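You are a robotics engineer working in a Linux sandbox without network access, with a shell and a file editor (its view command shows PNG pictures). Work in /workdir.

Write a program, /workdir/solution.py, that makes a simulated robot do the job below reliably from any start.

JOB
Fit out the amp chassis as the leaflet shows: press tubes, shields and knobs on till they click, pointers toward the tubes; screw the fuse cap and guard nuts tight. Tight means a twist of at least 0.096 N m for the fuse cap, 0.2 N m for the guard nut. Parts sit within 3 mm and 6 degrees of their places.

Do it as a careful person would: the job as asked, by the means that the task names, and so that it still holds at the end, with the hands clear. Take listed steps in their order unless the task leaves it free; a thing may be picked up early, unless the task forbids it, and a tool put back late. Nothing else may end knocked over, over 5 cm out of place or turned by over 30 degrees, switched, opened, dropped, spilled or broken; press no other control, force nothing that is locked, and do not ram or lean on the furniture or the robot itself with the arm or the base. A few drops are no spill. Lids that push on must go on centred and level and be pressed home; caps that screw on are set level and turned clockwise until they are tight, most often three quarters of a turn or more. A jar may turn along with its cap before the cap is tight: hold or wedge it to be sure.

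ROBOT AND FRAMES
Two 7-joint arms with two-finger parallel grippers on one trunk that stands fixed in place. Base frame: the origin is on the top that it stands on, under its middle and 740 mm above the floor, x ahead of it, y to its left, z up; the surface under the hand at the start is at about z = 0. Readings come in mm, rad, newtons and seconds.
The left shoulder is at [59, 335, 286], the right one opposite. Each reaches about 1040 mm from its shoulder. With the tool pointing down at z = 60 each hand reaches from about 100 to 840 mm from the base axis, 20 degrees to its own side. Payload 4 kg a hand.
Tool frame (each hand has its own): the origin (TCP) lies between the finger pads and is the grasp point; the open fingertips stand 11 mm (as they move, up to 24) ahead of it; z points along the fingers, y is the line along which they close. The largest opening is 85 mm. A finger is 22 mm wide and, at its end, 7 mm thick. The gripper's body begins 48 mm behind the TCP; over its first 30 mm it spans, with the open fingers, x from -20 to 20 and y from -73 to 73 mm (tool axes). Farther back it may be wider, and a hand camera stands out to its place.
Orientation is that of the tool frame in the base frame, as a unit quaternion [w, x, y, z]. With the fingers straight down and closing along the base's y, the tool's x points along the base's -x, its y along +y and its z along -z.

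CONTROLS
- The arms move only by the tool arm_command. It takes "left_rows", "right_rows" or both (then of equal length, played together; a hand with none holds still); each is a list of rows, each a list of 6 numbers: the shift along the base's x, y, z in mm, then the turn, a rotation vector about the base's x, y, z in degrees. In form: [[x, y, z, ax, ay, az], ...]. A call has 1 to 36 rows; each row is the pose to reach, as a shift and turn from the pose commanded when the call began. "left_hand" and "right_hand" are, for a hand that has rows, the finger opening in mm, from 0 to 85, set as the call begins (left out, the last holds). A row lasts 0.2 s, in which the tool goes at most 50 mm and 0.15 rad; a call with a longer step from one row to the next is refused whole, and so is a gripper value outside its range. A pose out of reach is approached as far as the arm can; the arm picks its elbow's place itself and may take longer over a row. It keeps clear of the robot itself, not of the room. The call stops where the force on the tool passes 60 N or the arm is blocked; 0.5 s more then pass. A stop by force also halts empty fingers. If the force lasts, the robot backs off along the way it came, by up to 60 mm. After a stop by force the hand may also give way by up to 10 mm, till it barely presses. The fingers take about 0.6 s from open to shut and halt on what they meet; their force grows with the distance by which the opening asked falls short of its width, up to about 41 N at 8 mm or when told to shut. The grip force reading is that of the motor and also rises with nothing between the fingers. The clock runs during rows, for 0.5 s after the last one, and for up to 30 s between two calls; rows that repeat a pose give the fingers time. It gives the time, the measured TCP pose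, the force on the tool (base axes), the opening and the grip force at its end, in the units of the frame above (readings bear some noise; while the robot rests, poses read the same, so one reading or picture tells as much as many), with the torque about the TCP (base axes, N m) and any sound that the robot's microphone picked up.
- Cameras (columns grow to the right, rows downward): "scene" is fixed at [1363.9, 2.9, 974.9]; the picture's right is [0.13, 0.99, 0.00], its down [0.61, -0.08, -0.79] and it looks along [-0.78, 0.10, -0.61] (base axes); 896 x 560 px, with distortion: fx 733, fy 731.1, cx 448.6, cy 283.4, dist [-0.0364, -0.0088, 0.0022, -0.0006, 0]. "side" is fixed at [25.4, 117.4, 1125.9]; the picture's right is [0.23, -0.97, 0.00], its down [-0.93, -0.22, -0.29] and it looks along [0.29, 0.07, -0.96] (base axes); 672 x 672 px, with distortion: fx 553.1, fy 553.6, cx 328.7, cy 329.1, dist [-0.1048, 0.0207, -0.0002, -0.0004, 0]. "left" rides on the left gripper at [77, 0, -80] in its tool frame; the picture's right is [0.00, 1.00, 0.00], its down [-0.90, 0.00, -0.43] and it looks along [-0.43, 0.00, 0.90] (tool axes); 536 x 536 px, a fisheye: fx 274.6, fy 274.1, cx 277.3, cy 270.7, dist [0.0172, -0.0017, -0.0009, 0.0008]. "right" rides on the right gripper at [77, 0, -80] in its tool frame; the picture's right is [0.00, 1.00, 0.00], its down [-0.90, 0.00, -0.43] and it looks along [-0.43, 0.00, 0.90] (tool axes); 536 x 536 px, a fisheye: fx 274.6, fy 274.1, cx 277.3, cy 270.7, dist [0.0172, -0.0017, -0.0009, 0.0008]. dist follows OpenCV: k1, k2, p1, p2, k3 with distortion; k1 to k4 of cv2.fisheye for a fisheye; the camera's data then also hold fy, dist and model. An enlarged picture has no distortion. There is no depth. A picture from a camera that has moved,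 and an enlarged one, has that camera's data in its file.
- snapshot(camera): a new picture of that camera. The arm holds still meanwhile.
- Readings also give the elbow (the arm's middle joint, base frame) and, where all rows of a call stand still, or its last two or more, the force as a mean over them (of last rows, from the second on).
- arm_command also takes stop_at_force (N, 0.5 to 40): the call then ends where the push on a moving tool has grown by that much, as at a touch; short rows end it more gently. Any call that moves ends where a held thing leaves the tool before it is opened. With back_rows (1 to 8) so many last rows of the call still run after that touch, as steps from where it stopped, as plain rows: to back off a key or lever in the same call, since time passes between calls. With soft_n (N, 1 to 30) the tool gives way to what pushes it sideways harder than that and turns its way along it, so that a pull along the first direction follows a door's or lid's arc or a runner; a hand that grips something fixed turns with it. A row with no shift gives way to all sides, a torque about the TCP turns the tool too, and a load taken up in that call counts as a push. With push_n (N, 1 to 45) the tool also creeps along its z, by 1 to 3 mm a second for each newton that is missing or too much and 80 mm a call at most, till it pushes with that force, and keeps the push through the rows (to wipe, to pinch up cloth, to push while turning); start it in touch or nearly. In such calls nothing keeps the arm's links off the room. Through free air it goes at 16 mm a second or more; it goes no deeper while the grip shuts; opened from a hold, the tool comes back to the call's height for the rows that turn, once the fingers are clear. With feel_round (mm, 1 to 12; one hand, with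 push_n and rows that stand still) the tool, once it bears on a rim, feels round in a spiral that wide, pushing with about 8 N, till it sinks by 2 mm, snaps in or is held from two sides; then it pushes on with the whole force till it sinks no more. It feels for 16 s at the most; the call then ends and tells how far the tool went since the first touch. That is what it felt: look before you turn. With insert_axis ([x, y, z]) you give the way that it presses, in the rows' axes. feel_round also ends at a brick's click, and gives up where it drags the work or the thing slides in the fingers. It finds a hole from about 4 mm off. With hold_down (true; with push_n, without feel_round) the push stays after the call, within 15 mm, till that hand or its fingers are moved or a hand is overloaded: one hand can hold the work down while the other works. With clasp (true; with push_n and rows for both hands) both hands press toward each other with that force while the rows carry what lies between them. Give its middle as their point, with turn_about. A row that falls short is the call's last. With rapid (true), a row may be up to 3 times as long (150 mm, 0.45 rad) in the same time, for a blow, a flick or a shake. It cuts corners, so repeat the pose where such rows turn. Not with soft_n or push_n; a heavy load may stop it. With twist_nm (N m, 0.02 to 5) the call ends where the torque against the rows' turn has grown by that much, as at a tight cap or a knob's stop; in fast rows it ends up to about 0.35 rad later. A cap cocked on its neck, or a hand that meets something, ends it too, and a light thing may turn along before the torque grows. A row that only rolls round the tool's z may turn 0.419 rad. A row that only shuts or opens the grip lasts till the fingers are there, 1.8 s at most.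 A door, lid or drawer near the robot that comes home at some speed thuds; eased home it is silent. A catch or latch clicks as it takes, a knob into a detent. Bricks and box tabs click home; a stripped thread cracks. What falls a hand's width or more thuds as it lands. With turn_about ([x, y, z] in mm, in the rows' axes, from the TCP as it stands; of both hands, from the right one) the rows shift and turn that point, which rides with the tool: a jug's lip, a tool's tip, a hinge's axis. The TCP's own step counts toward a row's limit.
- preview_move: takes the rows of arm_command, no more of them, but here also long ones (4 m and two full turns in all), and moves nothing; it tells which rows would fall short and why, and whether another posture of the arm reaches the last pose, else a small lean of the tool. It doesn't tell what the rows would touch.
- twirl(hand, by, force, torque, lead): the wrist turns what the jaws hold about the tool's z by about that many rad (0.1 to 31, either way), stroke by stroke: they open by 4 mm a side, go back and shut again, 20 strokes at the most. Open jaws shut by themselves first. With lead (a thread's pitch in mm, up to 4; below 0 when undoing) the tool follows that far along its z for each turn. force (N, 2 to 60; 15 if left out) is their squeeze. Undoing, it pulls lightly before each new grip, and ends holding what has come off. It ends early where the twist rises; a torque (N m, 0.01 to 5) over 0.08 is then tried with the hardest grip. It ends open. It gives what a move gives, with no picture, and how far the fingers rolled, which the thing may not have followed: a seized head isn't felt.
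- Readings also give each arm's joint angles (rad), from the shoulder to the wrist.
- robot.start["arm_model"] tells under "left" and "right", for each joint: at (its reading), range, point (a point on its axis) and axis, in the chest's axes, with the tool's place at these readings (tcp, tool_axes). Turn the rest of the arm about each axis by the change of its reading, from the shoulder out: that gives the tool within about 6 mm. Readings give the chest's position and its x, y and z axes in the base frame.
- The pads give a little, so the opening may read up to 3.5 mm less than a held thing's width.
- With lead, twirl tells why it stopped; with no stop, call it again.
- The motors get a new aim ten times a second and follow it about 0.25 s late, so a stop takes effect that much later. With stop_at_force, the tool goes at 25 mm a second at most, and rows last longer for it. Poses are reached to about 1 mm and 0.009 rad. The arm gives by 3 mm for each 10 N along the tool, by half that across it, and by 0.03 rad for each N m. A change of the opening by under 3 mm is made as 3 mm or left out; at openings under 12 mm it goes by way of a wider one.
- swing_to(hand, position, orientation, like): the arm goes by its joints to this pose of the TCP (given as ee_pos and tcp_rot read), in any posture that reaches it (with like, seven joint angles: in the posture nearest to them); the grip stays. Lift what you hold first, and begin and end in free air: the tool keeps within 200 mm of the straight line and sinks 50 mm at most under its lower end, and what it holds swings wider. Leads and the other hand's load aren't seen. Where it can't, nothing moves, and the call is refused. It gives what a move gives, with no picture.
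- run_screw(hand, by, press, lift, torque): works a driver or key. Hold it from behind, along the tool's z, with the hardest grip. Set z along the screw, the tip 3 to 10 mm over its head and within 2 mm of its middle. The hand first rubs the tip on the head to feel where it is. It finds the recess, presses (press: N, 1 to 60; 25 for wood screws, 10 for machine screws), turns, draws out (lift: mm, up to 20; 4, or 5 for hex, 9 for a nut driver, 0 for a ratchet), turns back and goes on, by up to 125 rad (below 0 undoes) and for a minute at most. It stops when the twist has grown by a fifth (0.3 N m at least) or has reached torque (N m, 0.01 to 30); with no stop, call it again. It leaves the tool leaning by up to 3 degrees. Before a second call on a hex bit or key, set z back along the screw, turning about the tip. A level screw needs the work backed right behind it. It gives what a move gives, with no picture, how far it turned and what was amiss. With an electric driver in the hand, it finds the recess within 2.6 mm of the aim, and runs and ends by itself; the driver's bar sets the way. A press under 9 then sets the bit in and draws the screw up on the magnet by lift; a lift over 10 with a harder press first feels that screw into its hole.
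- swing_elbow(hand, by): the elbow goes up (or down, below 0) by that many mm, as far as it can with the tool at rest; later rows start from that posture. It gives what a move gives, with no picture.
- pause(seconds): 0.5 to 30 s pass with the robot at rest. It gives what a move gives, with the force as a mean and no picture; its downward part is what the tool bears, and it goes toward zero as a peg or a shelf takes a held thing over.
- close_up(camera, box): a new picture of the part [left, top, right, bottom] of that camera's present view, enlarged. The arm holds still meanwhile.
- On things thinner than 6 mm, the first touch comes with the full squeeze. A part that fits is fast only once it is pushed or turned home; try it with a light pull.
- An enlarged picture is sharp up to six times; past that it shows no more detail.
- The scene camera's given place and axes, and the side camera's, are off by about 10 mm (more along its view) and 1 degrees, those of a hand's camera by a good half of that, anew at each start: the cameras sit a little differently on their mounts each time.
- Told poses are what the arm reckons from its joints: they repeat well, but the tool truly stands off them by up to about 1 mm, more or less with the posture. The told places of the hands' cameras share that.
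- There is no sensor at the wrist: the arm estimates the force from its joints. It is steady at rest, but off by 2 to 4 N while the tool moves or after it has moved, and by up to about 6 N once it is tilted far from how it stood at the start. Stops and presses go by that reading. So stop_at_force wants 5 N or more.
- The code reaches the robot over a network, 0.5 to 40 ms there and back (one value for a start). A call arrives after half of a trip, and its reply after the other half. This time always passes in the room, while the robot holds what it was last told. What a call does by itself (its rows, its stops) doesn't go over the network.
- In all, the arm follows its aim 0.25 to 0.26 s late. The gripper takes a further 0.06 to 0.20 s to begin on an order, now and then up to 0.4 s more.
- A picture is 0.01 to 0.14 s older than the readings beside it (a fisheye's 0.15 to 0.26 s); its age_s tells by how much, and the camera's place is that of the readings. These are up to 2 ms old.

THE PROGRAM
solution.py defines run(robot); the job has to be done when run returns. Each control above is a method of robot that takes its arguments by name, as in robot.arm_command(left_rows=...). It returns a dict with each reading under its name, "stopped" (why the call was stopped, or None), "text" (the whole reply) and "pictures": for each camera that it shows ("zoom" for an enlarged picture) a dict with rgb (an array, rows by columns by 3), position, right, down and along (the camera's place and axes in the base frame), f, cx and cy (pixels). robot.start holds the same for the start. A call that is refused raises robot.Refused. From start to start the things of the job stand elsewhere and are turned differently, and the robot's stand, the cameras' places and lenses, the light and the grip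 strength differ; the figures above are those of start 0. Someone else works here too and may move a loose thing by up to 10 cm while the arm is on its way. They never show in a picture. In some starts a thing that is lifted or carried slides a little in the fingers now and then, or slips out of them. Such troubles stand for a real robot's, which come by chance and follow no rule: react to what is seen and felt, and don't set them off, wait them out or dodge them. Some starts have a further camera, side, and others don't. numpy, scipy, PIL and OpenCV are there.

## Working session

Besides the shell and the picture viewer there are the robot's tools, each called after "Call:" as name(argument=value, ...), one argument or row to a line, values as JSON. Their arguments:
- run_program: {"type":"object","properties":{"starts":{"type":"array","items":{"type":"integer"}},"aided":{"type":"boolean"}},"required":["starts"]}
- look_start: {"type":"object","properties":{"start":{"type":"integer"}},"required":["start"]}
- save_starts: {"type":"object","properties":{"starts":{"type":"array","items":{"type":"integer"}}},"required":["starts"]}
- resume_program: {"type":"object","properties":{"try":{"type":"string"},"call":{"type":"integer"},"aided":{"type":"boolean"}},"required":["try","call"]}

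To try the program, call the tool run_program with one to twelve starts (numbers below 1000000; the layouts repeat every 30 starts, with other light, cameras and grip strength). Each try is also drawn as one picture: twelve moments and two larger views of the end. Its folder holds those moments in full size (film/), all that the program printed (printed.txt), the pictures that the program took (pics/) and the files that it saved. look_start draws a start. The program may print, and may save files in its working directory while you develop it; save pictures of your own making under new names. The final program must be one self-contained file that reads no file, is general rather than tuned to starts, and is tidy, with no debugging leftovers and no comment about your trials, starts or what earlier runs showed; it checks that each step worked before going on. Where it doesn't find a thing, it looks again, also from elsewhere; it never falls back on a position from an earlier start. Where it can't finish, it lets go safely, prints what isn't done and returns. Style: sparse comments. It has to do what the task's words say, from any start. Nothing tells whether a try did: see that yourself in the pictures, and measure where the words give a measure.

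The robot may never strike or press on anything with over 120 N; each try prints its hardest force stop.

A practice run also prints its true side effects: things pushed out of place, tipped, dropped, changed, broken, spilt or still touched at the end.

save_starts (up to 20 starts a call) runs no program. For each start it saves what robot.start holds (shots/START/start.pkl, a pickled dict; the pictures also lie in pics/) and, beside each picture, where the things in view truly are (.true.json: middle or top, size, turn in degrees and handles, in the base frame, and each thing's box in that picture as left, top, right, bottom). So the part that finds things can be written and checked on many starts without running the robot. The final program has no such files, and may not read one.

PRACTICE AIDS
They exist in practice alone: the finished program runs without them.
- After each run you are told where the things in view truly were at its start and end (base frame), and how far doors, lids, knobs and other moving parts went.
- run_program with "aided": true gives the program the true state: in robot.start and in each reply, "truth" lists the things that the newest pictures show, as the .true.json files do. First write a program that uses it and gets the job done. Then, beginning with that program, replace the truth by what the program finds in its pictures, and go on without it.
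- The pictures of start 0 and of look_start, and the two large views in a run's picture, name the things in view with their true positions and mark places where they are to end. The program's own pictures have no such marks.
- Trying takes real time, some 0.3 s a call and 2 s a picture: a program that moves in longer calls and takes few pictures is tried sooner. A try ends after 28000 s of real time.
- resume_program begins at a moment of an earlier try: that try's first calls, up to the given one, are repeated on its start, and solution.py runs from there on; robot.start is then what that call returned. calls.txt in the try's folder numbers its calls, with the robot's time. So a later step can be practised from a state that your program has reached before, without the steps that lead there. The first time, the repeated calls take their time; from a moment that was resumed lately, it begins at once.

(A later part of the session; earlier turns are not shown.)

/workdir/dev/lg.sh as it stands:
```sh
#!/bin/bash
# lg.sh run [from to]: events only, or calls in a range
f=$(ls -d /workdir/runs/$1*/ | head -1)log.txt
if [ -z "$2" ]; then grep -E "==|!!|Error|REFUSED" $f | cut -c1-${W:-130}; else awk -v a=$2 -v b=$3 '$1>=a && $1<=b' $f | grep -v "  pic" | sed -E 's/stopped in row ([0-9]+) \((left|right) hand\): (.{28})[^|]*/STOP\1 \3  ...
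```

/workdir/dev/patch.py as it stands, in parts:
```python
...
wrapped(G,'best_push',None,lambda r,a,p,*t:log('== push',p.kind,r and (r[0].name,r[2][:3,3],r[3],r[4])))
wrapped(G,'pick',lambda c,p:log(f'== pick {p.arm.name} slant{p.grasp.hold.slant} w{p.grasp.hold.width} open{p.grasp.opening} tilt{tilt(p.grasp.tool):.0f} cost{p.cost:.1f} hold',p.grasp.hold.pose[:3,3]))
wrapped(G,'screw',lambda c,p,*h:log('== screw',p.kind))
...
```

```bash
cd /workdir; sed -i 's/slant{p.grasp.hold.slant} w{p.grasp.hold.width} open{p.grasp.opening}/slant{p.grasp.hold.slant:.0f} w{p.grasp.hold.width:.0f} open{p.grasp.opening:.0f}/' dev/patch.py; python3 dev/ev2.py 024 "guard nut" 1800 | sed -E 's/([0-9]+)\.[0-9]{4,}/\1/g'
```

```text
## start400 @[421 -416 14] t0 err[0 -1 -0] dt0 s0.77; 340:pick R s0 w25 tilt0; => True t1012
  ; !352 DROPPED  [416.2 -287.4 111.7]; @[454 -319 9] t42 err[0 -1 -0] dt-1 s0.68; 365:pick R s38 w25 tilt12; => True t1081
  ; !378 DROPPED  [317.5 -360.9 49.4]; @[443 -273 3] t26 err[-0 -1 -3] dt-153 s0.49; 391:pick R s15.0 w25 tilt12; => True t1148
  ; !409 DROPPED  [331.4 -347.1 77.4]; @[296 -358 14] t0 err[-0 -1 -0] dt0 s0.63; 421:pick R s15 w25 tilt15; => True t1221
  ; lean0
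## start402 @[498 -129 12] t1 err[-1 -1 -2] dt1 s0.73; 651:pick L s45 w25 tilt46; => True t1626
  ; !665 DROPPED  [322. -211.2 45.1]; @[290 -166 20] t90 err[-1 -1 -0] dt0 s0.38; 684:pick L s90 w24 tilt0; lean35; put; @[285 -162 14] t0 err[-0 -0 -0] dt0 s0.75; 713:pick L s0 w25 tilt0; => True t1789
  ; !728 DROPPED  [323.6 -49. 121.7]; @[317 -3 62.] t169 err[-0 -1 1.] dt-10 s0.60; none; @[317 -3 60] t170 err[-0 -1 -0] dt-9 s0.59; nopush; !751 there is no way to take next part; @[317 -3 62.] t174 err[-0 -1 1.] dt-5 s0.59; none; @[317 -2 61] t175 err[-0 -0 0] dt-4 s0.55; nopush; !785 there is no way to take next part; @[317 -3. 61] t173 err[-0 -1. 0] dt-6 s0.60; none; @[317 -3 62] t170 err[-0 -1 1] dt-9 s0.56; nopush; !831 there is no way to take next part; @[317 -3 60] t0 err[-0 -1 -0] dt-180 s0.57; nopush; none; @[317 -3 62.] t167 err[-0 -1 1.] dt-12 s0.59; nopush; !872 there is no way to take next part; @[317 -3. 62.] t175 err[-0 -1. 1.] dt-4 s0.56; none; @[317 -3 61] t167 err[-0 -1 0] dt-12 s0.59; nopush; !915 there is no way to take next part; @[317 -2 62] t173 err[-0 -0 1] dt-7 s0.57; none; @[317 -3 61] t167 err[-0 -1 0] dt-12 s0.61; nopush; !956 there is no way to take next part; @[317 -2 61] t171 err[-0 -0 0] dt-8 s0.60; none; @[317. -3 61] t169 err[-1. -1 0] dt-10 s0.58; nopush; !997 there is no way to take next part; => False t2593
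  
## start403 @[392 -345 14] t0 err[-0 -0 -0] dt0 s0.78; 689:pick R s0 w25 tilt0; => True t1756
  ; !701 DROPPED  [251.2 -357. 75.7]; @[256 -351 14] t0 err[-0 0 -0] dt0 s0.78; 714:pick L s0 w25 tilt0; => True t1841
  ; !727 DROPPED  [325.8 -363. 90.2]; @[241 -432 14] t0 err[-0 -1 -0] dt0 s0.76; 743:pick R s15.0 w25 tilt15; => True t1919
  ; !753 DROPPED  [370.1 -236.7 127.7]; @[460 -201 13.] t135 err[-0 -0 -0.] dt-1 s0.55; 766:pick R s127 w24 tilt8; lean82; put; @[406 -334 20] t90 err[-0 -0 -0] dt-0 s0.40; 785:pick R s81 w24 tilt8; lean35; put; @[413 -328 14] t0 err[0 -0 -0] dt0 s0.75; 803:pick R s0 w25 tilt0; => True t2070
  ; lean0
## start404 @[482 -362 14] t0 err[-0 0 -0] dt0 s0.76; 769:pick R s0 w25 tilt0; => True t1946
  ; !779 DROPPED  [387.8 -374.2 82.3]; @[538 -408. 6] t0 err[-0 1. -1] dt-15 s0.70; 786:pick R s0 w25 tilt0; => True t2004
  ; !796 DROPPED  [346.9 -323.8 65.7]; @[302 -292 5] t172 s0.48; none; @[325 -272. 64] t0 s0.49; 818:pick L s0 w32 tilt0; !828 fingers missed knob; @[302 -292 7] t170 s0.49; norel; 850:PUSH; @[237 -293 8] t171 s0.55; 876:pick R s130 w25 tilt56; lean82; put; @[130 -175 12] t90 err[-0 1 -0] dt0 s0.43; 914:pick L s98 w24 tilt8; lean35; put; @[130 -167 6] t0 err[-0 0 -0] dt0 s0.72; 950:pick L s0 w25 tilt0; => True t2455
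  ; !966 DROPPED  [318.2 -256.6 127.2]; @[381 -381 14] t0 err[-0 1 -0] dt0 s0.75; 1004:pick R s0 w25 tilt0; => True t2579
  ; lean0
## start406 @[450 -206 14] t0 err[1 -0 -0] dt0 s0.70; 419:pick R s0 w25 tilt0; => True t1067
  ; !432 DROPPED  [417.7 -152.5 60.9]; @[424 -187 16.] t176 err[1 0 1.] dt-3 s0.42; 444:pick R s127 w25 tilt56; lean82; put; @[305 -177 20] t90 err[1 0 -0] dt0 s0.45; 463:pick L s74 w24 tilt16; lean20; put; @[128 -179 6] t0 err[0 -0 -0] dt0 s0.74; 494:pick L s0 w25 tilt0; => True t1302
  ; !510 DROPPED  [324.7 -183.3 35.7]; !510 left arm does not get there; @[340 -116 8] t33 err[0 -0 -1] dt-2 s0.62; 534:pick L s45 w25 tilt19; => True t1476
  ; !550 DROPPED  [318.3 -213.8 57.]; @[335 -223 14] t0 err[0 -0 -0] dt0 s0.71; 569:pick R s15 w25 tilt15; => True t1566
  ; lean0
## start409 @[448 -280 14] t0 err[-1 -0 -0] dt0 s0.74; 383:pick L s45.0 w25 tilt45; => True t1084
  ; !398 DROPPED  [256. -217.7 134.3]; @[249. -230 60] t0 err[-1. -1 -0] dt0 s0.74; 415:pick L s0 w25 tilt0; => True t1186
  ; !431 DROPPED  [371.5 -117.4 106.5]; @[363 -130 60] t0 err[-0 0 -0] dt0 s0.75; 451:pick R s0 w25 tilt0; => True t1285
  ; !463 DROPPED  [382.7 -214.1 66.3]; @[418 -255 12] t90 err[-0 0 -0] dt-0 s0.52; 476:pick R s73 w24 tilt16; lean35; put; @[509 -271 6] t0 err[-0 -0 -0] dt0 s0.76; 495:pick R s0 w25 tilt0; => True t1391
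  ; lean0
## start78 @[378 -199 14] t0 err[0 -0 -0] dt0 s0.77; 793:pick R s0 w25 tilt0; => True t1957
  ; !803 DROPPED  [335.1 -229.7 88.6]; @[226 -300 20] t90 err[-0 -0 0] dt-0 s0.32; 815:pick L s105 w24 tilt16; !823  is not where it was; @; 844:pick L s105 w24 tilt16; lean45; put; @[208. -228 14] t0 err[0. -1 -0] dt0 s0.74; 881:pick L s0 w25 tilt0; => True t2214
  ; !895 DROPPED  [289.9 -234.7 54.2]; @[410 -262 14] t0 err[0 -0 -0] dt0 s0.70; 913:pick R s0 w25 tilt0; => True t2312
  ; !923 DROPPED  [368. -135. 125.3]; @[298. -240. 14] t0 err[-0. -1. -0] dt0 s0.73; 937:pick L s0 w25 tilt0; => True t2406
  ; lean20
## start87 @[481 -370 14] t0 err[0 -0 -0] dt0 s0.71; 610:pick R s0 w25 tilt0; => True t1550
  ; !623 DROPPED  [371.4 -177.8 110.1]; @[378 -193 60] t0 err[0 -0 -0] dt0 s0.70; 637:pick R s0 w25 tilt0; => True t1630
  ; !648 DROPPED  [373.6 -304.6 115.7]; @[406 -442 14] t0 err[0 -0 -0] dt0 s0.72; 662:pick R s15 w25 tilt15; => True t1695
  ; !672 DROPPED  [323.1 -198.1 120.]; @[290 -179 61] t164 s0.53; norel; 684:PUSH; @[298 -173 60] t167 err[0 0 -0] dt-12 s0.57; 702:pick L s167 w26 tilt0; lean168; put; @[129 -173 5] t177 err[1 0 -1] dt-2 s0.64; 725:pick L s177 w24 tilt0; lean177; put; @; 750:pick L s178 w24 tilt0; lean179; put; @; 776:pick L s178 w24 tilt0; lean178; put; @; 802:pick L s178 w24 tilt0; lean178; put; @[130 -173 5] t178 err[0 -0 -1] dt-1 s0.65; 827:pick L s178 w24 tilt0; lean179; put; @[130 -172 5] t178 s0.64; 852:pick L s178 w24 tilt0; lean179; put; => False t2512
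  
```

```bash
cd /workdir; python3 dev/ev2.py 024 fuse 1500 | sed -E 's/([0-9]+)\.[0-9]{4,}/\1/g'; cat dev/redo.py; cat dev/st.py
```

```text
## start400 @[395 -355 24.] t0 err[0 -0 -0.] dt0 s0.48; 440:pick R s15 w6 tilt15; => True t1260
  ; !449 DROPPED  [326.8 -399.3 55.7]; @[309 -407 11] t90 err[0 -0 0] dt0 s0.55; 463:pick R s60 w6 tilt30; => True t1320
  ; !474 DROPPED  [312.9 -360.7 35.2]; @[310 -370 11] t90 err[0 -0 0] dt-0 s0.58; 487:pick R s180 w32 tilt0; lean90; put; @[549 -364 3] t90 err[-0 -0 0] dt-0 s0.55; 508:pick R s60 w6 tilt30; => True t1425
  ; !520 DROPPED  [282.8 -295.3 89.6]; @[221 -347. 11] t82 err[0 -1. 0] dt-8 s0.50; 532:pick L s180 w32 tilt0; lean90; put; @[130 -101 3] t90 err[-0 -0 0] dt-0 s0.54; 557:pick R s60 w6 tilt30; => True t1564
  ; lean90; !570 All done
## start402 @[394 -156 24.] t0 err[-0 -1 -0.] dt0 s0.46; 1004:pick R s0 w6 tilt0; => True t2623
  ; !1014 DROPPED  [317.5 -229.2 43.8]; @None; @[330 -212 11] t90 err[-0 -0 0] dt0 s0.50; 1082:pick L s180 w32 tilt8; lean90; put; @[551 -209 3] t90 err[-1 -1 0] dt-0 s0.56; 1107:pick R s60 w6 tilt30; => True t2878
  ; !1116 DROPPED  [402.8 -176. 50.4]; @None; @[404 -174 11] t90 err[-1 -0 0] dt-0 s0.57; 1129:pick R s180 w32 tilt0; lean90; put; @[549 -183 3] t90 err[-1 -1 0] dt-0 s0.58; 1146:pick L s60 w6 tilt30; => True t3005
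  ; !1162 DROPPED  [369.6 -205.4 54.7]; @None; @[359 -204. 11] t90 err[-0 -1. 0] dt-0 s0.57; 1182:pick R s89 w6 tilt0; lean90; put; @[551 -209 3] t90 err[-0 -0 0] dt-0 s0.52; 1200:pick R s60 w6 tilt30; => True t3121
  ; lean90; !1214 All done
## start403 @[345. -304 24.] t0 err[-0. 0 0.] dt0 s0.45; 822:pick L s0 w6 tilt0; => True t2131
  ; !836 DROPPED  [206.6 -204.4 93.3]; !969 no  is to be found; @[218 -240 44] t15 err[2 -8 -12] dt-74 s0.30; none; @[154 -277 10] t0 err[0 -0 -0] dt0 dyaw-0 s0.58; norel; 999:PUSH; @[220 -243 60] t26 err[4 -11 3] dt-63 s0.25; 1034:pick R s15 w6 tilt12; !1042 fingers missed ; @None; @[219 -244 57] t25 err[3 -12 0] dt-64 s0.22; 1072:pick L s0 w6 tilt26; !1084 fingers missed ; @None; @[212 -240 69.] t29 err[-3 -8 12.] dt-61 s0.24; 1241:PUSH; !1251  had to be moved; => False t3166
  ; !1251 All done
## start404 @[415 -356 24.] t0 err[-0 0 -0.] dt0 s0.42; 1024:pick R s0 w6 tilt0; => True t2612
  ; !1034 DROPPED  [352.6 -343. 57.2]; @None; @[382 -340 11] t90 err[-0 0 0] dt-0 s0.54; 1078:pick R s180 w32 tilt0; lean90; put; @[550 -307 3] t90 err[-1 0 0] dt-0 s0.54; 1095:pick R s60 w6 tilt30; => True t2759
  ; !1108 DROPPED  [345.4 -283.1 101.3]; @[341 -310 3] t90 err[-0 0 0] dt-0 s0.48; 1115:pick R s180 w32 tilt8; !1123 fingers missed ; @; 1142:pick R s180 w32 tilt24; !1150 fingers missed ; @; 1176:pick R s180 w32 tilt8; !1184 fingers missed ; @[341 -311 3] t90 err[-0 -0 0] dt-0 s0.59; 1210:PUSH; !1216  had to be moved; @[341 -310 3] t90 err[-0 0 0] dt-0 s0.55; 1237:pick R s180 w32 tilt24; !1245 fingers missed ; @[341 -311. 3] t90 err[-0 -0. 0] dt-0 s0.57; 1271:pick R s180 w32 tilt24; !1278 fingers missed ; @[341 -310 3] t90 err[-0 0 0] dt-0 s0.52; 1305:pick R s180 w32 tilt8; !1313 fingers missed ; @; 1339:PUSH; !1347  had to be moved; @[342 -310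 3] t90 err[0 0 0] dt-0 s0.57; 1370:pick R s180 w32 tilt24; !1378 fingers missed ; @[341 -310 3] t90 err[-0 0 0] dt-0 s0.54; 1402:pick R s180 w32 tilt8; !1409 fingers missed ; @[341 -311. 3] t90 err[-0 -0. 0] dt-0 s0.59; 1433:pick R s180 w32 tilt8; !1440 fingers missed ; => False t3501
  ; !1440 All done
## start406 @[395 -155. 24.] t0 err[0 -0. -0.] dt0 s0.46; 588:pick R s0 w6 tilt0; => True t1603
  ; !598 DROPPED  [272.7 -154.9 42.3]; @None; @; @; @[288. -166 11] t90 err[1. -0 0] dt-0 s0.53; 688:pick L s60 w6 tilt30; => True t1848
  ; !703 DROPPED  [382.8 -204.9 54.2]; @[384 -198 11] t90 err[1 0 0] dt-0 s0.54; 721:pick L s60 w6 tilt30; => True t1930
  ; !739 DROPPED  [318.2 -200.6 48.9]; @[300 -212 11] t90 err[1 0 0] dt-0 s0.55; 757:pick L s180 w32 tilt48; lean90; put; @[127 -179 3] t90 err[0 -0 0] dt0 s0.52; 783:pick R s60 w6 tilt30; => True t2087
  ; lean90; !796 All done
## start409 @[343 -305 24.] t0 err[-1 -0 -0.] dt0 s0.42; 514:pick L s0 w6 tilt0; => True t1446
  ; !530 DROPPED  [312.2 -406.1 55.3]; @[299 -387 11] t90 err[-0 -0 0] dt-0 s0.54; 547:pick L s60 w6 tilt30; lean90; put; @[529 -375 3] t90 err[-1 -0 0] dt-0 s0.55; 574:pick R s60 w6 tilt30; => True t1596
  ; !584 DROPPED  [320.1 -315.5 56.3]; @[313 -349. 11] t90 err[-0 0. 0] dt-0 s0.53; 597:pick R s89 w6 tilt0; lean90; put; @[531 -345 3] t90 err[-1 -0 0] dt-0 s0.56; 618:pick R s60 w6 tilt30; => True t1706
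  ; !631 DROPPED  [342.7 -358.5 59.3]; @[358 -332 11] t90 err[-1 -0 0] dt-0 s0.56; 643:pick R s180 w32 tilt0; lean90; put; @[530 -339 3] t90 err[-0 -0 0] dt0 s0.49; 660:pick R s60 w6 tilt30; => True t1796
  ; lean90; !672 All done
## start78 @[345 -205 24.] t0 err[0 -1 0.] dt0 s0.39; 964:pick R s0 w6 tilt0; => True t2458
  ; !976 DROPPED  [259.5 -262.9 48.9]; @None; @[283 -251 11] t90 err[0 -0 0] dt-0 s0.49; 1050:pick L s180 w32 tilt0; lean90; put; @[390 -230 11] t90 err[0 -0 0] dt0 s0.57; 1085:pick L s180 w32 tilt0; lean90; put; @[233 -234 11] t90 err[0 -0 0] dt0 s0.51; 1118:pick L s180 w32 tilt0; lean90; put; @[252 -232. 11] t90 err[0 -1. 0] dt-0 s0.48; 1148:pick L s180 w32 tilt0; lean90; put; @[130 -150 3] t90 err[-0 -0 0] dt-0 s0.53; 1173:pick L s180 w32 tilt0; lean90; put; => False t3184
  ; !1191 All done
## start87 @[415 -369 24.] t0 s0.42; 878:pick R s0 w6 tilt0; => True t2552
  ; !888 DROPPED  [421.3 -278.4 100.1]; @None; @; @; @; !917 no  is to be found; @; @; @; @; !957 no  is to be found; @; @; @; @; !1007 no  is to be found; @; !1130 no  is to be found; !1247 no  is to be found; => False t3392
  ; !1247 All done
# dry run from logged states: redo.py 'run kind x y z' ...
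import sys; cases=sys.argv[1:]; sys.argv=sys.argv[:1]
exec(open('/workdir/dev/dry.py').read())
def load(case):
    global n
    run,kind,*p=case.split(); kind=kind.replace('_',' '); p=np.array(p,float); n=int(run.split('start')[1])%30; S=pickle.load(open(f'/workdir/runs/{run}/shots.pkl','rb'))
    z,T=max(((z,T) for z in S['shots'] for k,T,s in z['loose'] if k==kind and norm(Thing(k,T).middle-p)<8 and s>.22),key=lambda a:a[0]['tag']=='inspect')
    c=Cell(Fake(n)); c.fixed={k:Thing(k,T) for k,T in S['fixed'].items() if k!='unseen'}
    steps=[(k,p) for k,s in SEATS.items() for p in s.places]; step=[s for s in steps if s[0]==kind][-1]; c.done=steps[:steps.index(step)]
    part=fit(Thing(kind,T)); c.loose=[part]+[fit(Thing(k,T)) for k,T,s in z['loose'] if s>.3 and list(SEATS).index(k)>list(SEATS).index(kind)]
    return c,part,step
for case in cases:
    c,part,step=load(case); ev.clear(); t0=time.process_time()
    try: carry_out(c,step)
    except KeyError: pass
    except Exception: ev.append(traceback.format_exc()[-700:])
    _print(case,step in c.done,f"robot {c.now['t']:.0f} cpu {time.process_time()-t0:.0f}",'; '.join(k+(f' x{m}' if (m:=len(list(g)))>1 else '') for k,g in itertools.groupby(ev))[:430],flush=True)
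# planner on a logged state: c,R=state('022_start27',shot)
exec(open('/workdir/dev/rp.py').read()); exec(open('/workdir/dev/fake.py').read())
def state(run,i):
    R=Run(run); c=Cell(Fake(int(R.dir.split('start')[1])%30)); c.fixed=dict(R.things); z=R.shots[i]; c.done=list(z['done']); c.loose=[]
    for k,T,s in z['loose']: t=Thing(k,T); t.sureness=s; c.loose.append(t)
    return c,R
```

```bash
cd /workdir; W=190 dev/lg.sh 024_start404 234 246; echo; W=190 dev/lg.sh 024_start404 697 705; echo; W=190 dev/lg.sh 024_start404 1115 1124; echo; W=190 dev/lg.sh 024_start409 135 145; echo;  W=190 dev/lg.sh 024_start78 108 121;  W=190 dev/lg.sh 024_start78 220 229
```

```text
234 576 == closer knob [ 324.5 -262.4 64.6] -> [ 326. -258.3 64.6] t0.0 err[-1. 0.7 -0.4] dt0.0 dyaw1.2 s0.48
234 576 == relocate knob
234 576 == pick left slant15.0 w32 open46 tilt15 cost8.1 hold [-2.6 -3. 29.7]
235 590 swing r pick make_way [ 132.1 -687.1 402.4] d [ 0.1 0.4 -0.5] F [ 0.4 -0.6 -1. ] Mz0.10 w49.9 
236 592 l pick grip [131.1 688.1 402.9] d [-0.3 0.3 0. ] F [-1.6 0. 1.1] Mz-0.09 w46.4 
237 597 swing l relocate pick [536. 393.9 416.4] d [-0.1 0.1 0.9] F [-0.5 -0.1 1.4] Mz-0.18 w46.4 
238 601 swing l relocate pick [ 272. -202.8 376.8] d [ 0.4 0.2 -0.1] F [-0.7 -1.1 1.1] Mz-0.15 w46.4 
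239 604 swing l relocate pick [ 314.2 -275.4 142.1] d [-0.2 0.1 0.7] F [-0.3 -1.7 0.9] Mz-0.11 w46.4 
241 605 l relocate pick [ 316.8 -272.6 127.6] d [0.4 0.1 0.6] F [-0.5 -2.2 1.4] Mz-0.15 w46.4 
242 608 l relocate pick [ 319.9 -268.5 102.5] d [-3. -5.5 19. ] F [-0.5 -6.1 0. ] Mz-0.38 w46.4 STOP11 the force on the tool change 
243 609 l relocate pick [ 320. -268.1 98.4] d [-2.9 -5.1 14.9] F [ 1. -7.4 -1.2] Mz-0.36 w46.7 STOP5 the force on the tool change 
244 611 l let_go let_go [ 311.3 -278.3 158.2] d [0.2 2.2 1.8] F [-0.1 -1.5 1.5] Mz-0.09 w46.4 
244 611 !! the fingers missed the knob
244 611 == install knob (-78, -80)
244 611 == check [343.2 -70.5]
245 612 swing l look make_way [ 287.7 -256.4 213. ] d [-0.1 0.2 0.5] F [-0.6 -3. -0.6] Mz0.04 w46.4 
246 617 swing l look make_way [575.3 406.7 347.8] d [-0. 0.2 0.2] F [-0.6 -1.2 0.6] Mz-0.27 w46.4 

697 1775 == closer knob [ 324.1 -277.7 64.6] -> [ 325.2 -271.6 64.6] t0.0 err[-0.8 0.4 -0.4] dt0.0 dyaw-2.5 s0.52
697 1775 == relocate knob
697 1775 == pick right slant0 w32 open46 tilt0 cost6.0 hold [ 0. -3. 30.1]
698 1778 r pick grip [ 329.1 -286.6 176. ] d [-0.2 0.1 -0.2] F [-0.7 1.4 1.1] Mz-0.17 w46.1 
699 1783 swing r relocate pick [ 324.8 -271.8 144.1] d [-0.4 -0.2 -0.1] F [-0.1 1.1 -0.4] Mz-0.17 w46.1 
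701 1784 r relocate pick [ 325.1 -271.8 128.5] d [-0.2 -0.2 -0.7] F [-0.3 0.4 0.6] Mz-0.30 w46.1 
702 1788 r relocate pick [ 325. -272.6 89.2] d [-0.3 -1. 5. ] F [-0.2 -0.7 0.2] Mz-0.35 w46.1 STOP16 the force on the tool change 
703 1789 r relocate pick [ 325.3 -273.3 87.6] d [ 0. -1.7 3.4] F [-0.8 -4. 1. ] Mz-0.22 w46.1 STOP2 the force on the tool change 
704 1791 r let_go let_go [ 325.2 -271. 147.8] d [-0.2 2.4 0.2] F [-1.4 1.5 -2.1] Mz-0.33 w46.1 
704 1791 !! the fingers missed the knob
704 1791 == install knob (-78, -80)
704 1791 == check [343.2 -70.5]
705 1792 swing r inspect look [ 325.2 -271.8 209. ] d [-0.1 0.1 0.6] F [ 0.4 1.5 -0.5] Mz-0.14 w46.1 

1115 2788 == closer fuse [ 365.1 -339.8 -1.1] -> [ 341.6 -310.9 3.1] t90.0 err[-0.4 0.1 0.1] dt-0.0 s0.48
1115 2788 == relocate fuse
1115 2788 == pick right slant180 w32.000000001472955 open46.000000001472955 tilt8 cost8.6 hold [ 5.9 -16. 22.4]
1116 2791 r pick grip [ 373.6 -346.4 110.1] d [ 0.1 -0.6 -0.3] F [-0.5 -0.3 -1.1] Mz-0.18 w46.4 
1117 2794 swing r relocate pick [ 343. -317. 145.6] d [ 0. -0.6 0.1] F [-0.5 -0.5 -0.9] Mz-0.34 w46.4 
1118 2795 swing r relocate pick [ 342.6 -316.9 85.6] d [-0.4 -0.5 0.1] F [-0.9 1.2 -0.2] Mz-0.12 w46.4 
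1120 2796 r relocate pick [ 342.3 -314.7 70.1] d [-0.2 -0.3 -0.5] F [-0.7 0.2 -0.7] Mz-0.01 w46.4 
1121 2800 r relocate pick [ 341.8 -310.3 30.3] d [ 0.8 -2. 5.7] F [ 0.2 -1. -0.3] Mz-0.14 w46.4 STOP16 the force on the tool change 
1122 2801 r relocate pick [ 342. -310.5 30.2] d [ 1. -2.2 5.6] F [ 0.2 -2.1 -0.4] Mz-0.19 w46.4 STOP3 the force on the tool change 
1123 2803 r let_go let_go [ 344. -318. 90.] d [-0.1 1.1 0.5] F [-0.7 1.7 0.1] Mz-0.24 w46.4 
1123 2803 !! the fingers missed the fuse
1123 2803 == install fuse (-72, -160)
1123 2803 == check [343.2 -70.5]
1124 2804 swing r inspect look [ 342.5 -319.1 149.8] d [-0.5 -0.7 -0.3] F [ 0.2 0.5 -0.9] Mz-0.12 w46.4 

135 315 == closer knob [ 243.2 -150.7 64.6] -> [ 241.9 -148.2 64.6] t0.0 s0.35
135 315 == relocate knob
135 315 == relocated False
135 315 == push knob ('left', array([ 211.6, -117.4, 87.1]), array([ 0.1, -36. , 0. ]), np.False_)
136 322 swing r push make_way [ 386. -410. 271.] d [0.4 0.1 0.6] F [-1.3 0.3 0.4] Mz-0.09 w85.1 
137 327 swing r push make_way [ 131.6 -687.8 402.8] d [-0.4 -0.3 -0. ] F [-0.8 0.9 0. ] Mz-0.06 w85.1 
138 328 l push grip [132. 687.7 403. ] d [0.5 0. 0.1] F [-1.1 0.9 1.1] Mz0.00 w0.0 
139 334 swing l make_room push [486.6 373. 269.5] d [ 0.3 -0. -0.2] F [-1. 0.1 1.6] Mz0.01 w0.0 
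140 339 swing l make_room push [ 183.3 -117.1 139.7] d [-0.2 0.4 -0.4] F [-0.1 -0.5 1.8] Mz-0.20 w0.0 
141 339 l make_room push [ 191. -117.6 127.3] d [ 0.5 -0.1 0.5] F [-0.9 1.5 1. ] Mz-0.23 w0.0 
142 343 l make_room push [ 211.8 -117.9 87.5] d [ 0.2 -0.5 0.4] F [-1. 0.4 2.1] Mz-0.20 w0.0 
143 345 l make_room push [ 212. -153.6 87.4] d [ 0.3 -0.2 0.3] F [0.7 0.6 1.3] Mz-0.17 w0.0 
144 347 l make_room push [ 183. -151.8 140.4] d [-0.5 -0.3 0.3] F [ 1.4 -0.3 2. ] Mz-0.18 w0.0 
144 347 == install knob (-78, -80)
145 352 swing l look make_way [501.3 372.4 274.6] d [0.5 0.3 0.3] F [0.7 0.5 1.4] Mz0.08 w0.0 

108 235 == closer knob [ 258.1 -160.1 16.9] -> [ 258.7 -157.3 13. ] t90.0 err[ 0.7 -1.3 -0. ] dt0.0 dyaw89.8 s0.27
108 235 == relocate knob
108 235 == pick left slant106.00000001296151 w31.38853518825971 open37.38853518825971 tilt16 cost15.9 hold [-8.7 1.7 16. ]
109 241 swing r pick make_way [ 369.8 -416.6 354. ] d [ 0. 0.3 -0.6] F [-0.5 0.9 0.1] Mz-0.20 w85.1 
110 246 swing r pick make_way [ 131.7 -687.2 402.9] d [-0.4 0.1 0. ] F [-0.7 0.8 0.6] Mz0.14 w85.1 
111 247 l pick grip [131.8 687.4 402.5] d [ 0.2 -0.3 -0.2] F [-1. 0.5 1.2] Mz0.03 w37.8 
112 252 swing l relocate pick [526.3 391.3 344.2] d [ 0.3 -0.4 -0.1] F [-1.3 1.3 0.1] Mz-0.07 w37.8 
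113 256 swing l relocate pick [ 259.3 -179.9 216.9] d [-0.8 -0.1 -0.1] F [-1.2 -0.1 -1.2] Mz-0.02 w37.8 
114 258 swing l relocate pick [ 260.3 -179.7 86.2] d [ 0.2 0.1 -0.8] F [-0.9 1.6 0.7] Mz0.00 w37.8 
116 258 l relocate pick [ 260.1 -175.5 72.5] d [ 0. 0.2 -0.1] F [-2.1 0.1 0. ] Mz-0.12 w37.8 
117 262 l relocate pick [ 259.8 -162.8 29. ] d [ 0. 0.5 -0.3] F [-1.6 1.2 -1.9] Mz-0.02 w37.8 
118 264 l pick grip [ 259.9 -162.9 29. ] d [ 0.1 0.4 -0.3] F [-1.8 1.3 -1.6] Mz-0.02 w22.7 STOP1 the held thing left the tool 
119 264 l let_go grip [ 259.9 -162.9 28.9] d [ 0. 0. -0.1] F [-1.7 1.3 -2.1] Mz-0.02 w37.1 
120 266 l let_go let_go [ 259.8 -179.2 86.6] d [-0.3 0.2 -0.1] F [-1.9 0.6 -0.4] Mz-0.17 w37.1 
120 266 !! the fingers missed the knob
120 266 == install knob (-78, -80)
120 266 == check [275.1 69. ]
121 268 swing l look make_way [ 258.7 -178.1 216.8] d [-0.5 0.1 0.6] F [-2.4 0.2 -0.8] Mz-0.17 w37.1 
220 493 == closer knob [ 517.5 -253.4 13.9] -> [ 501. -245.4 10.6] t0.0 err[-0. -0.4 -0.4] dt0.0 dyaw0.6 s0.60
220 493 == pick right slant0 w11.2 open25.2 tilt0 cost3.0 hold [ 0. 0. 39.]
221 495 r pick grip [ 508. -257.4 125.7] d [-0. 0.2 0.2] F [-1.4 -0.3 1.3] Mz-0.04 w25.0 
222 505 swing r install pick [ 503.4 -246.1 99.1] d [-0.4 0.6 -0. ] F [-1.5 -0.1 -0.4] Mz-0.19 w25.0 
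224 506 r install pick [ 503.6 -247. 83.9] d [-0.1 -0.3 -0.2] F [-2.4 0.1 -0.6] Mz0.06 w25.0 
225 509 r install pick [ 503.9 -246.3 38.9] d [ 0.2 0.4 -0.2] F [-1.8 1.3 -0.9] Mz-0.04 w25.0 
226 510 r pick grip [ 503.9 -246.3 38.9] d [ 0.2 0.4 -0.2] F [-1.8 1.2 -0.9] Mz-0.05 w0.0 
227 511 r let_go grip [ 503.9 -246.3 38.8] d [ 0.2 0.4 -0.3] F [-1.8 1.2 -0.9] Mz-0.05 w25.0 
228 513 r let_go let_go [ 503.5 -246.6 99.4] d [-0.2 0.1 0.3] F [-1.9 1.1 0.4] Mz-0.35 w25.0 
228 513 !! the fingers missed the knob
228 513 == install knob (-78, -80)
228 513 == check [275.1 69. ]
229 516 swing r inspect look [232.4 -18.7 223.6] d [-0.4 -0.1 0.4] F [-2.3 0.6 -0.3] Mz-0.22 w25.0 
```

```bash
cd /workdir; cat dev/dry.py; cat dev/p3_world.py
```

```text
# plan-level dry run on the labelled layouts: dry.py layouts...
import os,sys,glob,pickle,time,traceback; os.environ['OPENBLAS_NUM_THREADS']='1'; sys.path.insert(0,'/workdir/dev')
for _p in ('p1_core','p2_cam','p3_world','p5_sight','p4_arm','p6_plan','p7_job','fake'): exec(compile(open(f'/workdir/dev/{_p}.py').read(),_p,'exec'))
np.set_printoptions(precision=0,suppress=True,linewidth=170)
SC=pickle.load(open('/workdir/dev/scenes.pkl','rb')); RUNS=sorted(SC,key=lambda d:int(d.split('start')[1])%30); V=os.environ.get('V')
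class FakeView:
    def __init__(s,rgb,f,c,tool,mount,*a): s.tool=tool; s.eye=(tool@mount)[:3,3]
    def suited(s,k): return s
View=FakeView
def fit(t,*a,**k): t.sureness=1; return t
def survey(c):
    for t in L:
        if t['kind'] not in PARTS: c.fixed[t['kind']]=Thing(t['kind'],t['pose'])
        elif t['span'][0]==0:
            T=t['pose'] if t['pose'] is not None else axis_frame(t['c'],turn((0,1,0),t['tilt'])@UP)@frame((0,0,-Thing(t['kind'],np.eye(4)).high[2]/2))
            if t.get('est') and clearance(T[None,None,:3,3]+2*UP,0,[Thing(u['kind'],u['pose']) for u in L if u['kind'] not in PARTS])[0]<0: T=lifted(T,8)
            c.loose.append(fit(Thing(t['kind'],T)))
    del c.fixed['unseen']
Cell.survey=survey; Cell.take_in=lambda *a:None
_grip=Arm.grip
def grip(s,w):
    _grip(s,w)
    if sys._getframe(1).f_code.co_name=='pick' and w<sys._getframe(1).f_locals['hold'].width: s.cell.now[s.name+'_width']=s.cell.robot.now[s.name+'_width']=w+10
Arm.grip=grip
_through=Arm.through
def through(s,p,width=None,**k):
    r=_through(s,p,width,**k)
    if width==0 and sys._getframe(1).f_code.co_name=='roll': s.cell.now[s.name+'_width']=s.cell.robot.now[s.name+'_width']=24
    return r
Arm.through=through
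def press(s,most): s.cell.clicked=True
Arm.press=press
def sink(s,T):
    s.line(lifted(T,4*(sys._getframe(1).f_code.co_name!="put_down"))); return 4
Arm.sink=sink
TIGHT=-1
_put=put_down
def put_down(arm,g):
    p=arm.held; _put(arm,g); lean=angle(p.axis,UP)
    if lean<50: p.pose=nudged(p.pose,np.r_[0,0,0,-unit(np.cross(UP,p.axis))*np.radians(lean)],p.middle)
    elif p.kind=='knob':
        up=max((unit(vec(*u)*(1,s,1)) for u in [(-.553,.833,0),(.54,.84,0),(-.2,.795,-.574),(.988,0,.156),(0,0,-1)] for s in(1,-1)),key=lambda u:u@p.pose[2,:3]); a=p.pose[:3,:3]@up
        p.pose=nudged(p.pose,np.r_[0,0,0,unit(np.cross(a,UP))*np.radians(angle(a,UP))],p.middle)
    elif p.kind=='guard nut' and lean<110: p.pose=nudged(p.pose,np.r_[0,0,0,unit(np.cross(UP,p.axis))*np.radians(90-lean)],p.middle)
    floor=8*any(t.distance(p.middle[None]*(1,1,0)+4*UP)[0]<0 for t in arm.cell.fixed.values()); p.pose=lifted(p.pose,floor-apply(p.pose,p.skin())[:,2].min())
def wrapped(name,f):
    g=globals()[name]
    def w(*a,**k): t0=time.process_time(); f(*a,**k); return g(*a,**k)
    globals()[name]=w
ev=[]
_bp=best_push
def best_push(a,p,t,y,b):
    r=_bp(a,p,t,y,b)
    if V and r: ev.append(f'{p.middle} {r[3]}'); pickle.dump(dict(part=(p.kind,p.pose),loose=[(t.kind,t.pose) for t in a[0].cell.loose],done=a[0].cell.done,step=(p.kind,SEATS[p.kind].places[-1])),open(f'/tmp/stuck{n}.pkl','wb'))
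    if r: ev.append(f'{"ROLL" if r[4] else "PUSH"}{"!"*bool(y)} {p.kind} {norm(r[3]):.0f}')
    return r
wrapped('put_down',lambda arm,g:ev.append(f'PUT {arm.held.kind} t{angle(arm.held.axis,UP):.0f}>{angle(g.poses[0,:3,2],UP):.0f} s{angle(arm.in_hand[:3,2],-UP):.0f} w{arm.gripped:.0f}'+(f' {arm.held.middle} > {g.poses[0][:3,3]}' if V else '')))
if V: wrapped('pick',lambda c,p:ev.append(f'\n {p.part.kind} {p.arm.name} s{p.grasp.hold.slant} w{p.grasp.hold.width} c{p.cost:.1f}'))
_route=Arm.route
def route(s,goal):
    w=_route(s,goal)
    if w is None and V:
        T=s.obstacles(); ev.append(f"noroute {s.name} {sys._getframe(2).f_code.co_name} {s.pose[:3,3]}>{s.kin.forward(goal)[0][7]} dq{np.degrees(goal-s.q)}"+' '.join(f"{t.kind}{g}" for t in T if (g:=s.gap(np.array([s.q,goal]),[t])).min()<12))
    return w
Arm.route=route
_print=print
def print(*a):
    if not str(a[0]).startswith('All'): ev.append('!! '+str(a[0])[:70])
    if str(a[0]).startswith('there is no way'):
        f=a[0].__traceback__.tb_next.tb_frame.f_locals; c=f['cell']; pickle.dump(dict(part=(f['part'].kind,f['part'].pose),loose=[(t.kind,t.pose) for t in c.loose],done=c.done,step=(f['kind'],f['place'])),open(f'/tmp/stuck{n}.pkl','wb')); raise KeyError('stuck')
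for n in map(int,sys.argv[1:]):
    L=SC[RUNS[n]]; r=Fake(n); t0=time.process_time(); ev.clear()
    try: run(r)
    except KeyError: pass
    except Exception: ev.append(traceback.format_exc()[-700:])
    _print(n,f"robot {r.now['t']:.0f} cpu {time.process_time()-t0:.0f}",'; '.join(k+(f' x{m}' if (m:=len(list(g)))>1 else '') for k,g in itertools.groupby(ev)),flush=True)

def restore(n):
    global L
    L=SC[RUNS[n]]; c=Cell(Fake(n)); c.survey(); S=pickle.load(open(f'/tmp/stuck{n}.pkl','rb')); c.loose=[fit(Thing(*t)) for t in S['loose']]; c.done=S['done']; part=min(c.loose,key=lambda t:norm(t.pose-S['part'][1]).sum())
    kind,place=S['step']; seat=SEATS[kind]; home=c.seated(kind,place)
    return c,part,Goal(home.pose@symmetries(kind),seat.over-seat.home,seat.slant)
def topview(c,part,R=220,s=1.5):
    g=np.arange(-R,R,1/s); P=np.dstack([*np.meshgrid(g,g,indexing='ij'),np.zeros((len(g),len(g)))])*-1+part.middle*(1,1,0); im=np.zeros(P.shape,'u1')
    for z in (2,6,12,20,28,40,52,70,100,140,200):
        for t in c.things: im[t.distance(P+z*UP,1)<0]=(0,0,255) if t is part else (0,200,255) if t in c.loose else [60+min(z*2,190)]*3
    e=-(apply(part.pose,(0,0,part.high[2]))-part.middle)[:2]*s+R*s; cv2.circle(im,(int(e[1]),int(e[0])),3,(255,255,255),-1)
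    return im


# ---------------------------------------------------------------- things

def box(x0, x1, y0, y1, z0, z1):
    return (x0 + x1) / 2, (y0 + y1) / 2, (z0 + z1) / 2, (x1 - x0) / 2, (y1 - y0) / 2, (z1 - z0) / 2, 0


def post(z0, z1, r, x=0, y=0):
    return x, y, (z0 + z1) / 2, 0, 0, (z1 - z0) / 2, r


def ring(r, n, z=0.0, x=0.0, y=0.0):
    a = np.arange(n) * 2 * np.pi / n
    return np.column_stack([x + r * np.cos(a), y + r * np.sin(a), np.full(n, z)])


def lathe(*profile, at=(0, 0)):
    return np.vstack([ring(r, 24, z, *at) for z, r in profile])


def plate(x0, x1, y0, y1, z):
    corners = np.array([(x0, y0, z), (x1, y0, z), (x1, y1, z), (x0, y1, z)], float)
    return np.linspace(corners, np.roll(corners, 1, 0), 12, endpoint=False).reshape(-1, 3)


DECK = 54
OCTALS, COLLARS = [(58, 114), (58, 62), (58, 10)], [(-16, 45), (-16, 105), (-16, 165)]
STUDS, SHAFTS, HOLDER = [(58, 184), (58, -60)], [(-78, -80), (-78, -15), (-78, 50)], (-72, -160)

# A part's frame has its origin in its foot and z toward its top; a knob points along x.
# The leaflet's frame has z out of its face and x up the sheet.
SOLIDS = {
    "power tube": [post(0, 13, 10), post(13, 37, 16.5), post(37, 86, 15), post(86, 94, 10)],
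    "rectifier": [post(0, 13, 10), post(13, 52, 16.5), post(52, 80, 19), post(80, 103, 13)],
    "preamp tube": [post(0, 6, 6.5), post(6, 51, 10.5), post(51, 59, 6)],
    "shield": [post(0, 62.5, 16)],
    "guard nut": [post(0, 4, 7.5), post(4, 13, 12.5)],
    "fuse cap": [post(0, 23, 12.2)],
    "fuse": [post(0, 32, 3)],
    "knob": [post(0, 12, 11.5), post(0, 15, 10), box(-13, 6, -5.6, 5.6, 12, 21), box(6, 19, -3.5, 3.5, 1, 21)],
    "guard": [box(-23, 23, -85, 85, 100, 115), box(-23, 23, 82, 85, 0, 115), box(-23, 23, -85, -82, 0, 115),
              box(-23, 23, 85, 138, 0, 2), box(-23, 23, -138, -85, 0, 2)],
    "chassis": [box(-105, 105, -210, 210, 0, DECK), box(18, 71, -198, -116, DECK, 129), box(-2, 91, -185, -129, DECK, 116),
                box(-30, -9, -97, -39, DECK, 105), box(-44, 5, -88, -48, DECK, 96),
                post(DECK, 68, 10, *HOLDER), post(68, 75, 6.5, *HOLDER),
                post(DECK, 64, 7, -72, -193), *[post(DECK, 68, 17, *s) for s in OCTALS],
                *[post(DECK, 72, 13, *s) for s in COLLARS], *[post(DECK, 74, 3, *s) for s in STUDS],
                *[post(DECK, 70, 3, *s) for s in SHAFTS]],
    "tube tray": [box(-108, 108, -98, 98, 0, 8), box(-30, 88, -95, 95, 8, 24)],
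    "parts tray": [box(-143, 143, -93, 93, 0, 8), post(8, 21, 9, 30, 65)],
    "cable tray": [box(-183, 183, -59, 59, 0, 8), box(-130, 130, -50, 50, 8, 13),
                   box(-172, -130, -55, 55, 8, 21), box(130, 172, -55, 55, 8, 21)],
    "bin": [box(-154, 154, -68, 68, 0, 100)],
    "leaflet": [box(-5, 305, -212, 212, -165, 0)],
    "table": [box(-2000, 2000, -2000, 2000, -100, 0)],
    "room": [box(-900, -330, -1500, 1500, 0, 1500), box(900, 1500, -1500, 1500, 0, 1500),
             box(-900, 1500, 950, 1500, 0, 1500), box(-900, 1500, -1500, -950, 0, 1500)],
    "unseen": [box(60, 900, -900, 900, 0, 135), box(470, 900, -900, 900, 0, 200), box(510, 900, -900, 900, 0, 285)],
    "trunk": [post(0, 100, 46, 5), box(-130, 45, -40, 40, 80, 140), box(-170, 0, -30, 30, 140, 700)],
}

POINTER = np.array([(x, s * y, 21) for x, y in ((-13, 5.3), (0, 5.6), (19, 1.2)) for s in (-1, 1)])

# What the network outlines of each thing: its layer, and points whose hull is the outline.
PIECES = {
    "power tube": [("power", lathe((13, 16.3), (37, 16.3), (80, 14.7), (90, 10), (94, 3))), ("foot", lathe((1, 10), (13, 10)))],
    "rectifier": [("rectifier", lathe((13, 16.3), (66.5, 18.8), (76.5, 17), (93.5, 12), (99.5, 8), (103, 2))),
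                  ("foot", lathe((1, 10), (13, 10)))],
    "preamp tube": [("preamp", lathe((6, 8), (8.5, 10.5), (46.5, 10.5), (51.5, 8), (55, 3))), ("foot", lathe((0, 6.5), (14, 6.5)))],
    "shield": [("shield", lathe((0, 15.7), (59, 15.7), (62.5, 14))), ("foot", lathe((0, 15.7), (13, 15.7))),
               ("top", lathe((62.5, 14)))],
    "guard nut": [("nut", lathe((4, 12.5), (13, 12.5))), ("foot", lathe((0, 7.5), (4, 7.5))), ("top", lathe((13, 12.5)))],
    "fuse cap": [("cap", lathe((0, 12), (23, 12.2))), ("foot", lathe((0, 12), (5, 12))), ("top", lathe((23, 11.5)))],
    "fuse": [("fuse", lathe((0, 3.2), (32, 3.2)))],
    "knob": [("knob", np.vstack([POINTER, POINTER[:4] - 9 * UP, POINTER[4:] - 20 * UP])), ("foot", lathe((0, 11.5), (12, 11.5))),
             ("top", POINTER)],
    "guard": [("guard", plate(-23, 23, -85, 85, 115)), ("flange", plate(-23, 23, 85, 138, 1.5)),
              ("flange", plate(-23, 23, -138, -85, 1.5))],
    "chassis": [("deck", plate(-105, 105, -210, 210, DECK)),
                *[("socket", lathe((56.2, 19.6), (68, 14), at=s)) for s in OCTALS],
                *[("socket", lathe((55, 17.6), (72, 13), at=s)) for s in COLLARS],
                *[("socket", lathe((55, 9), (70, 5), at=s)) for s in SHAFTS],
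                *[("socket", lathe((55, 4.5), (74, 4.5), at=s)) for s in STUDS],
                ("socket", lathe((55, 10), (66, 10), (75, 6.4), at=HOLDER))],
    "tube tray": [("felt", plate(-105, 105, -95, 95, 8)), ("block", plate(-30.3, 88.3, -95, 95, 23))],
    "parts tray": [("felt", plate(-140, 140, -90, 90, 8))],
    "cable tray": [("felt", plate(-180, 180, -56, 56, 8))],
    "bin": [("bin", plate(-151, 151, -64, 64, 83))],
    "leaflet": [("leaflet", plate(0, 301.5, -210.6, 210.6, 0))],
}
PARTS = {"power tube": 2, "rectifier": 1, "guard": 1, "guard nut": 2, "preamp tube": 3, "shield": 3, "fuse": 1, "fuse cap": 1, "knob": 3}
LAYERS = list(dict.fromkeys(layer for pieces in PIECES.values() for layer, _ in pieces)) + ["core"]
LEAFLET = frame((0, 0, 4.7), turn((0, 1, 0), -60.1))


class Thing:
    """Boxes and upright cylinders in a frame."""

    def __init__(self, kind, pose, solids=None):
        self.kind, self.pose = kind, pose
        self.solids = S = np.array(solids or SOLIDS[kind], float)
        half = S[:, 3:6] + S[:, 6:] * (1, 1, 0)
        self.lows, self.highs = S[:, :3] - half, S[:, :3] + half
        self.low, self.high = self.lows.min(0), self.highs.max(0)

    @property
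    def middle(self):
        return apply(self.pose, (0, 0, self.high[2] / 2))

    @property
    def axis(self):
        return self.pose[:3, 2]

    def bound(self, P):
        """The points in the thing's frame, and a lower bound on their distance."""
        L = (P - self.pose[:3, 3]) @ self.pose[:3, :3]
        out = np.maximum(self.low - L, L - self.high)
        return L, np.maximum(np.maximum(out[..., 0], out[..., 1]), out[..., 2])

    def distance(self, P, reach=90):
        """Signed distance of points, exact up to reach."""
        L, d = self.bound(P)
        near = d < reach
        if near.any():
            L, most = L[near], np.max(reach)
            S = self.solids[np.maximum(self.lows - L.max(0), L.min(0) - self.highs).max(1) < most, :, None]
            x, y, z = (np.abs(L[:, i] - S[:, i]) - S[:, 3 + i] for i in range(3))
            side = np.sqrt(np.maximum(x, 0) ** 2 + np.maximum(y, 0) ** 2) + np.minimum(np.maximum(x, y), 0) - S[:, 6]
            outside = np.sqrt(np.maximum(side, 0) ** 2 + np.maximum(z, 0) ** 2)
            d[near] = (outside + np.minimum(np.maximum(side, z), 0)).min(0, initial=most)
        return d

    def skin(self):
        """Points on the surface, in the thing's frame."""
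        out = []
        for x, y, z, a, b, c, r in self.solids:
            steps = [np.linspace(-h, h, int(h / 9) + 2) for h in (a, b, c)]
            flat = ring(r, 8) if r else list(itertools.product(*steps[:2]))
            out += [(x + p[0], y + p[1], z + h) for p in flat for h in steps[2]]
        return np.array(out)


def clearance(P, radii, things, reach=25):
    """The least gap between sets of balls and the things, exact up to reach."""
    gap = np.full(P.shape[:-2], float(reach))
    centre = P.mean(-2)
    size = (norm(P - centre[..., None, :]) + radii).max(-1)
    for thing in things:
        near = thing.bound(centre)[1] < size + reach
        if near.any():
            gap[near] = np.minimum(gap[near], (thing.distance(P[near], reach + radii) - radii).min(-1))
    return gap


def tip(width):
    """How far the fingertips stand ahead of the TCP."""
    return np.sqrt(57.5 ** 2 - (width / 2 - 5.7) ** 2) - 33


@functools.lru_cache(64)
def hand_balls(width):
    """The gripper as rows of x, y, z and radius in the tool frame."""
    w, t = width / 2, tip(width)
    finger = [(x, w + y, t - z, 0) for x in (-11, -4, 4, 11) for y in (0, 7.5) for z in (0, 6, 13, 21, 30)]
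    for a, b, x, r in (((w + 7, t - 12), (w + 7, t - 32), 6, 5.5), ((w + 14, t - 39), (w + 24, t - 47), 8, 8),
                       ((w + 24, t - 47), (53 + 0.24 * w, -62 - 0.56 * w), 8, 9), ((w + 4, t - 48), (13, -62), 12, 7.5)):
        finger += [(s * x, *p, r) for p in np.linspace(a, b, 3) for s in (-1, 1)]
    finger += [(0, 23, -68, 20), (0, 36, -88, 20), (-42, 5, -98.4, 14), (-42, 5, -108, 14), (58, 28, -155, 22)]
    body = [(0, 0, -68, 20), (80, 0, -94, 22), (80, 0, -104, 22), (50, 0, -112, 15), (58, 0, -155, 22),
            *[(*p, 12) for p in ring(28, 8, -111)], *[(0, 0, z, 42) for z in (-140, -170, -200)]]
    return np.vstack([finger, np.array(finger) * (1, -1, 1, 1), body])
```

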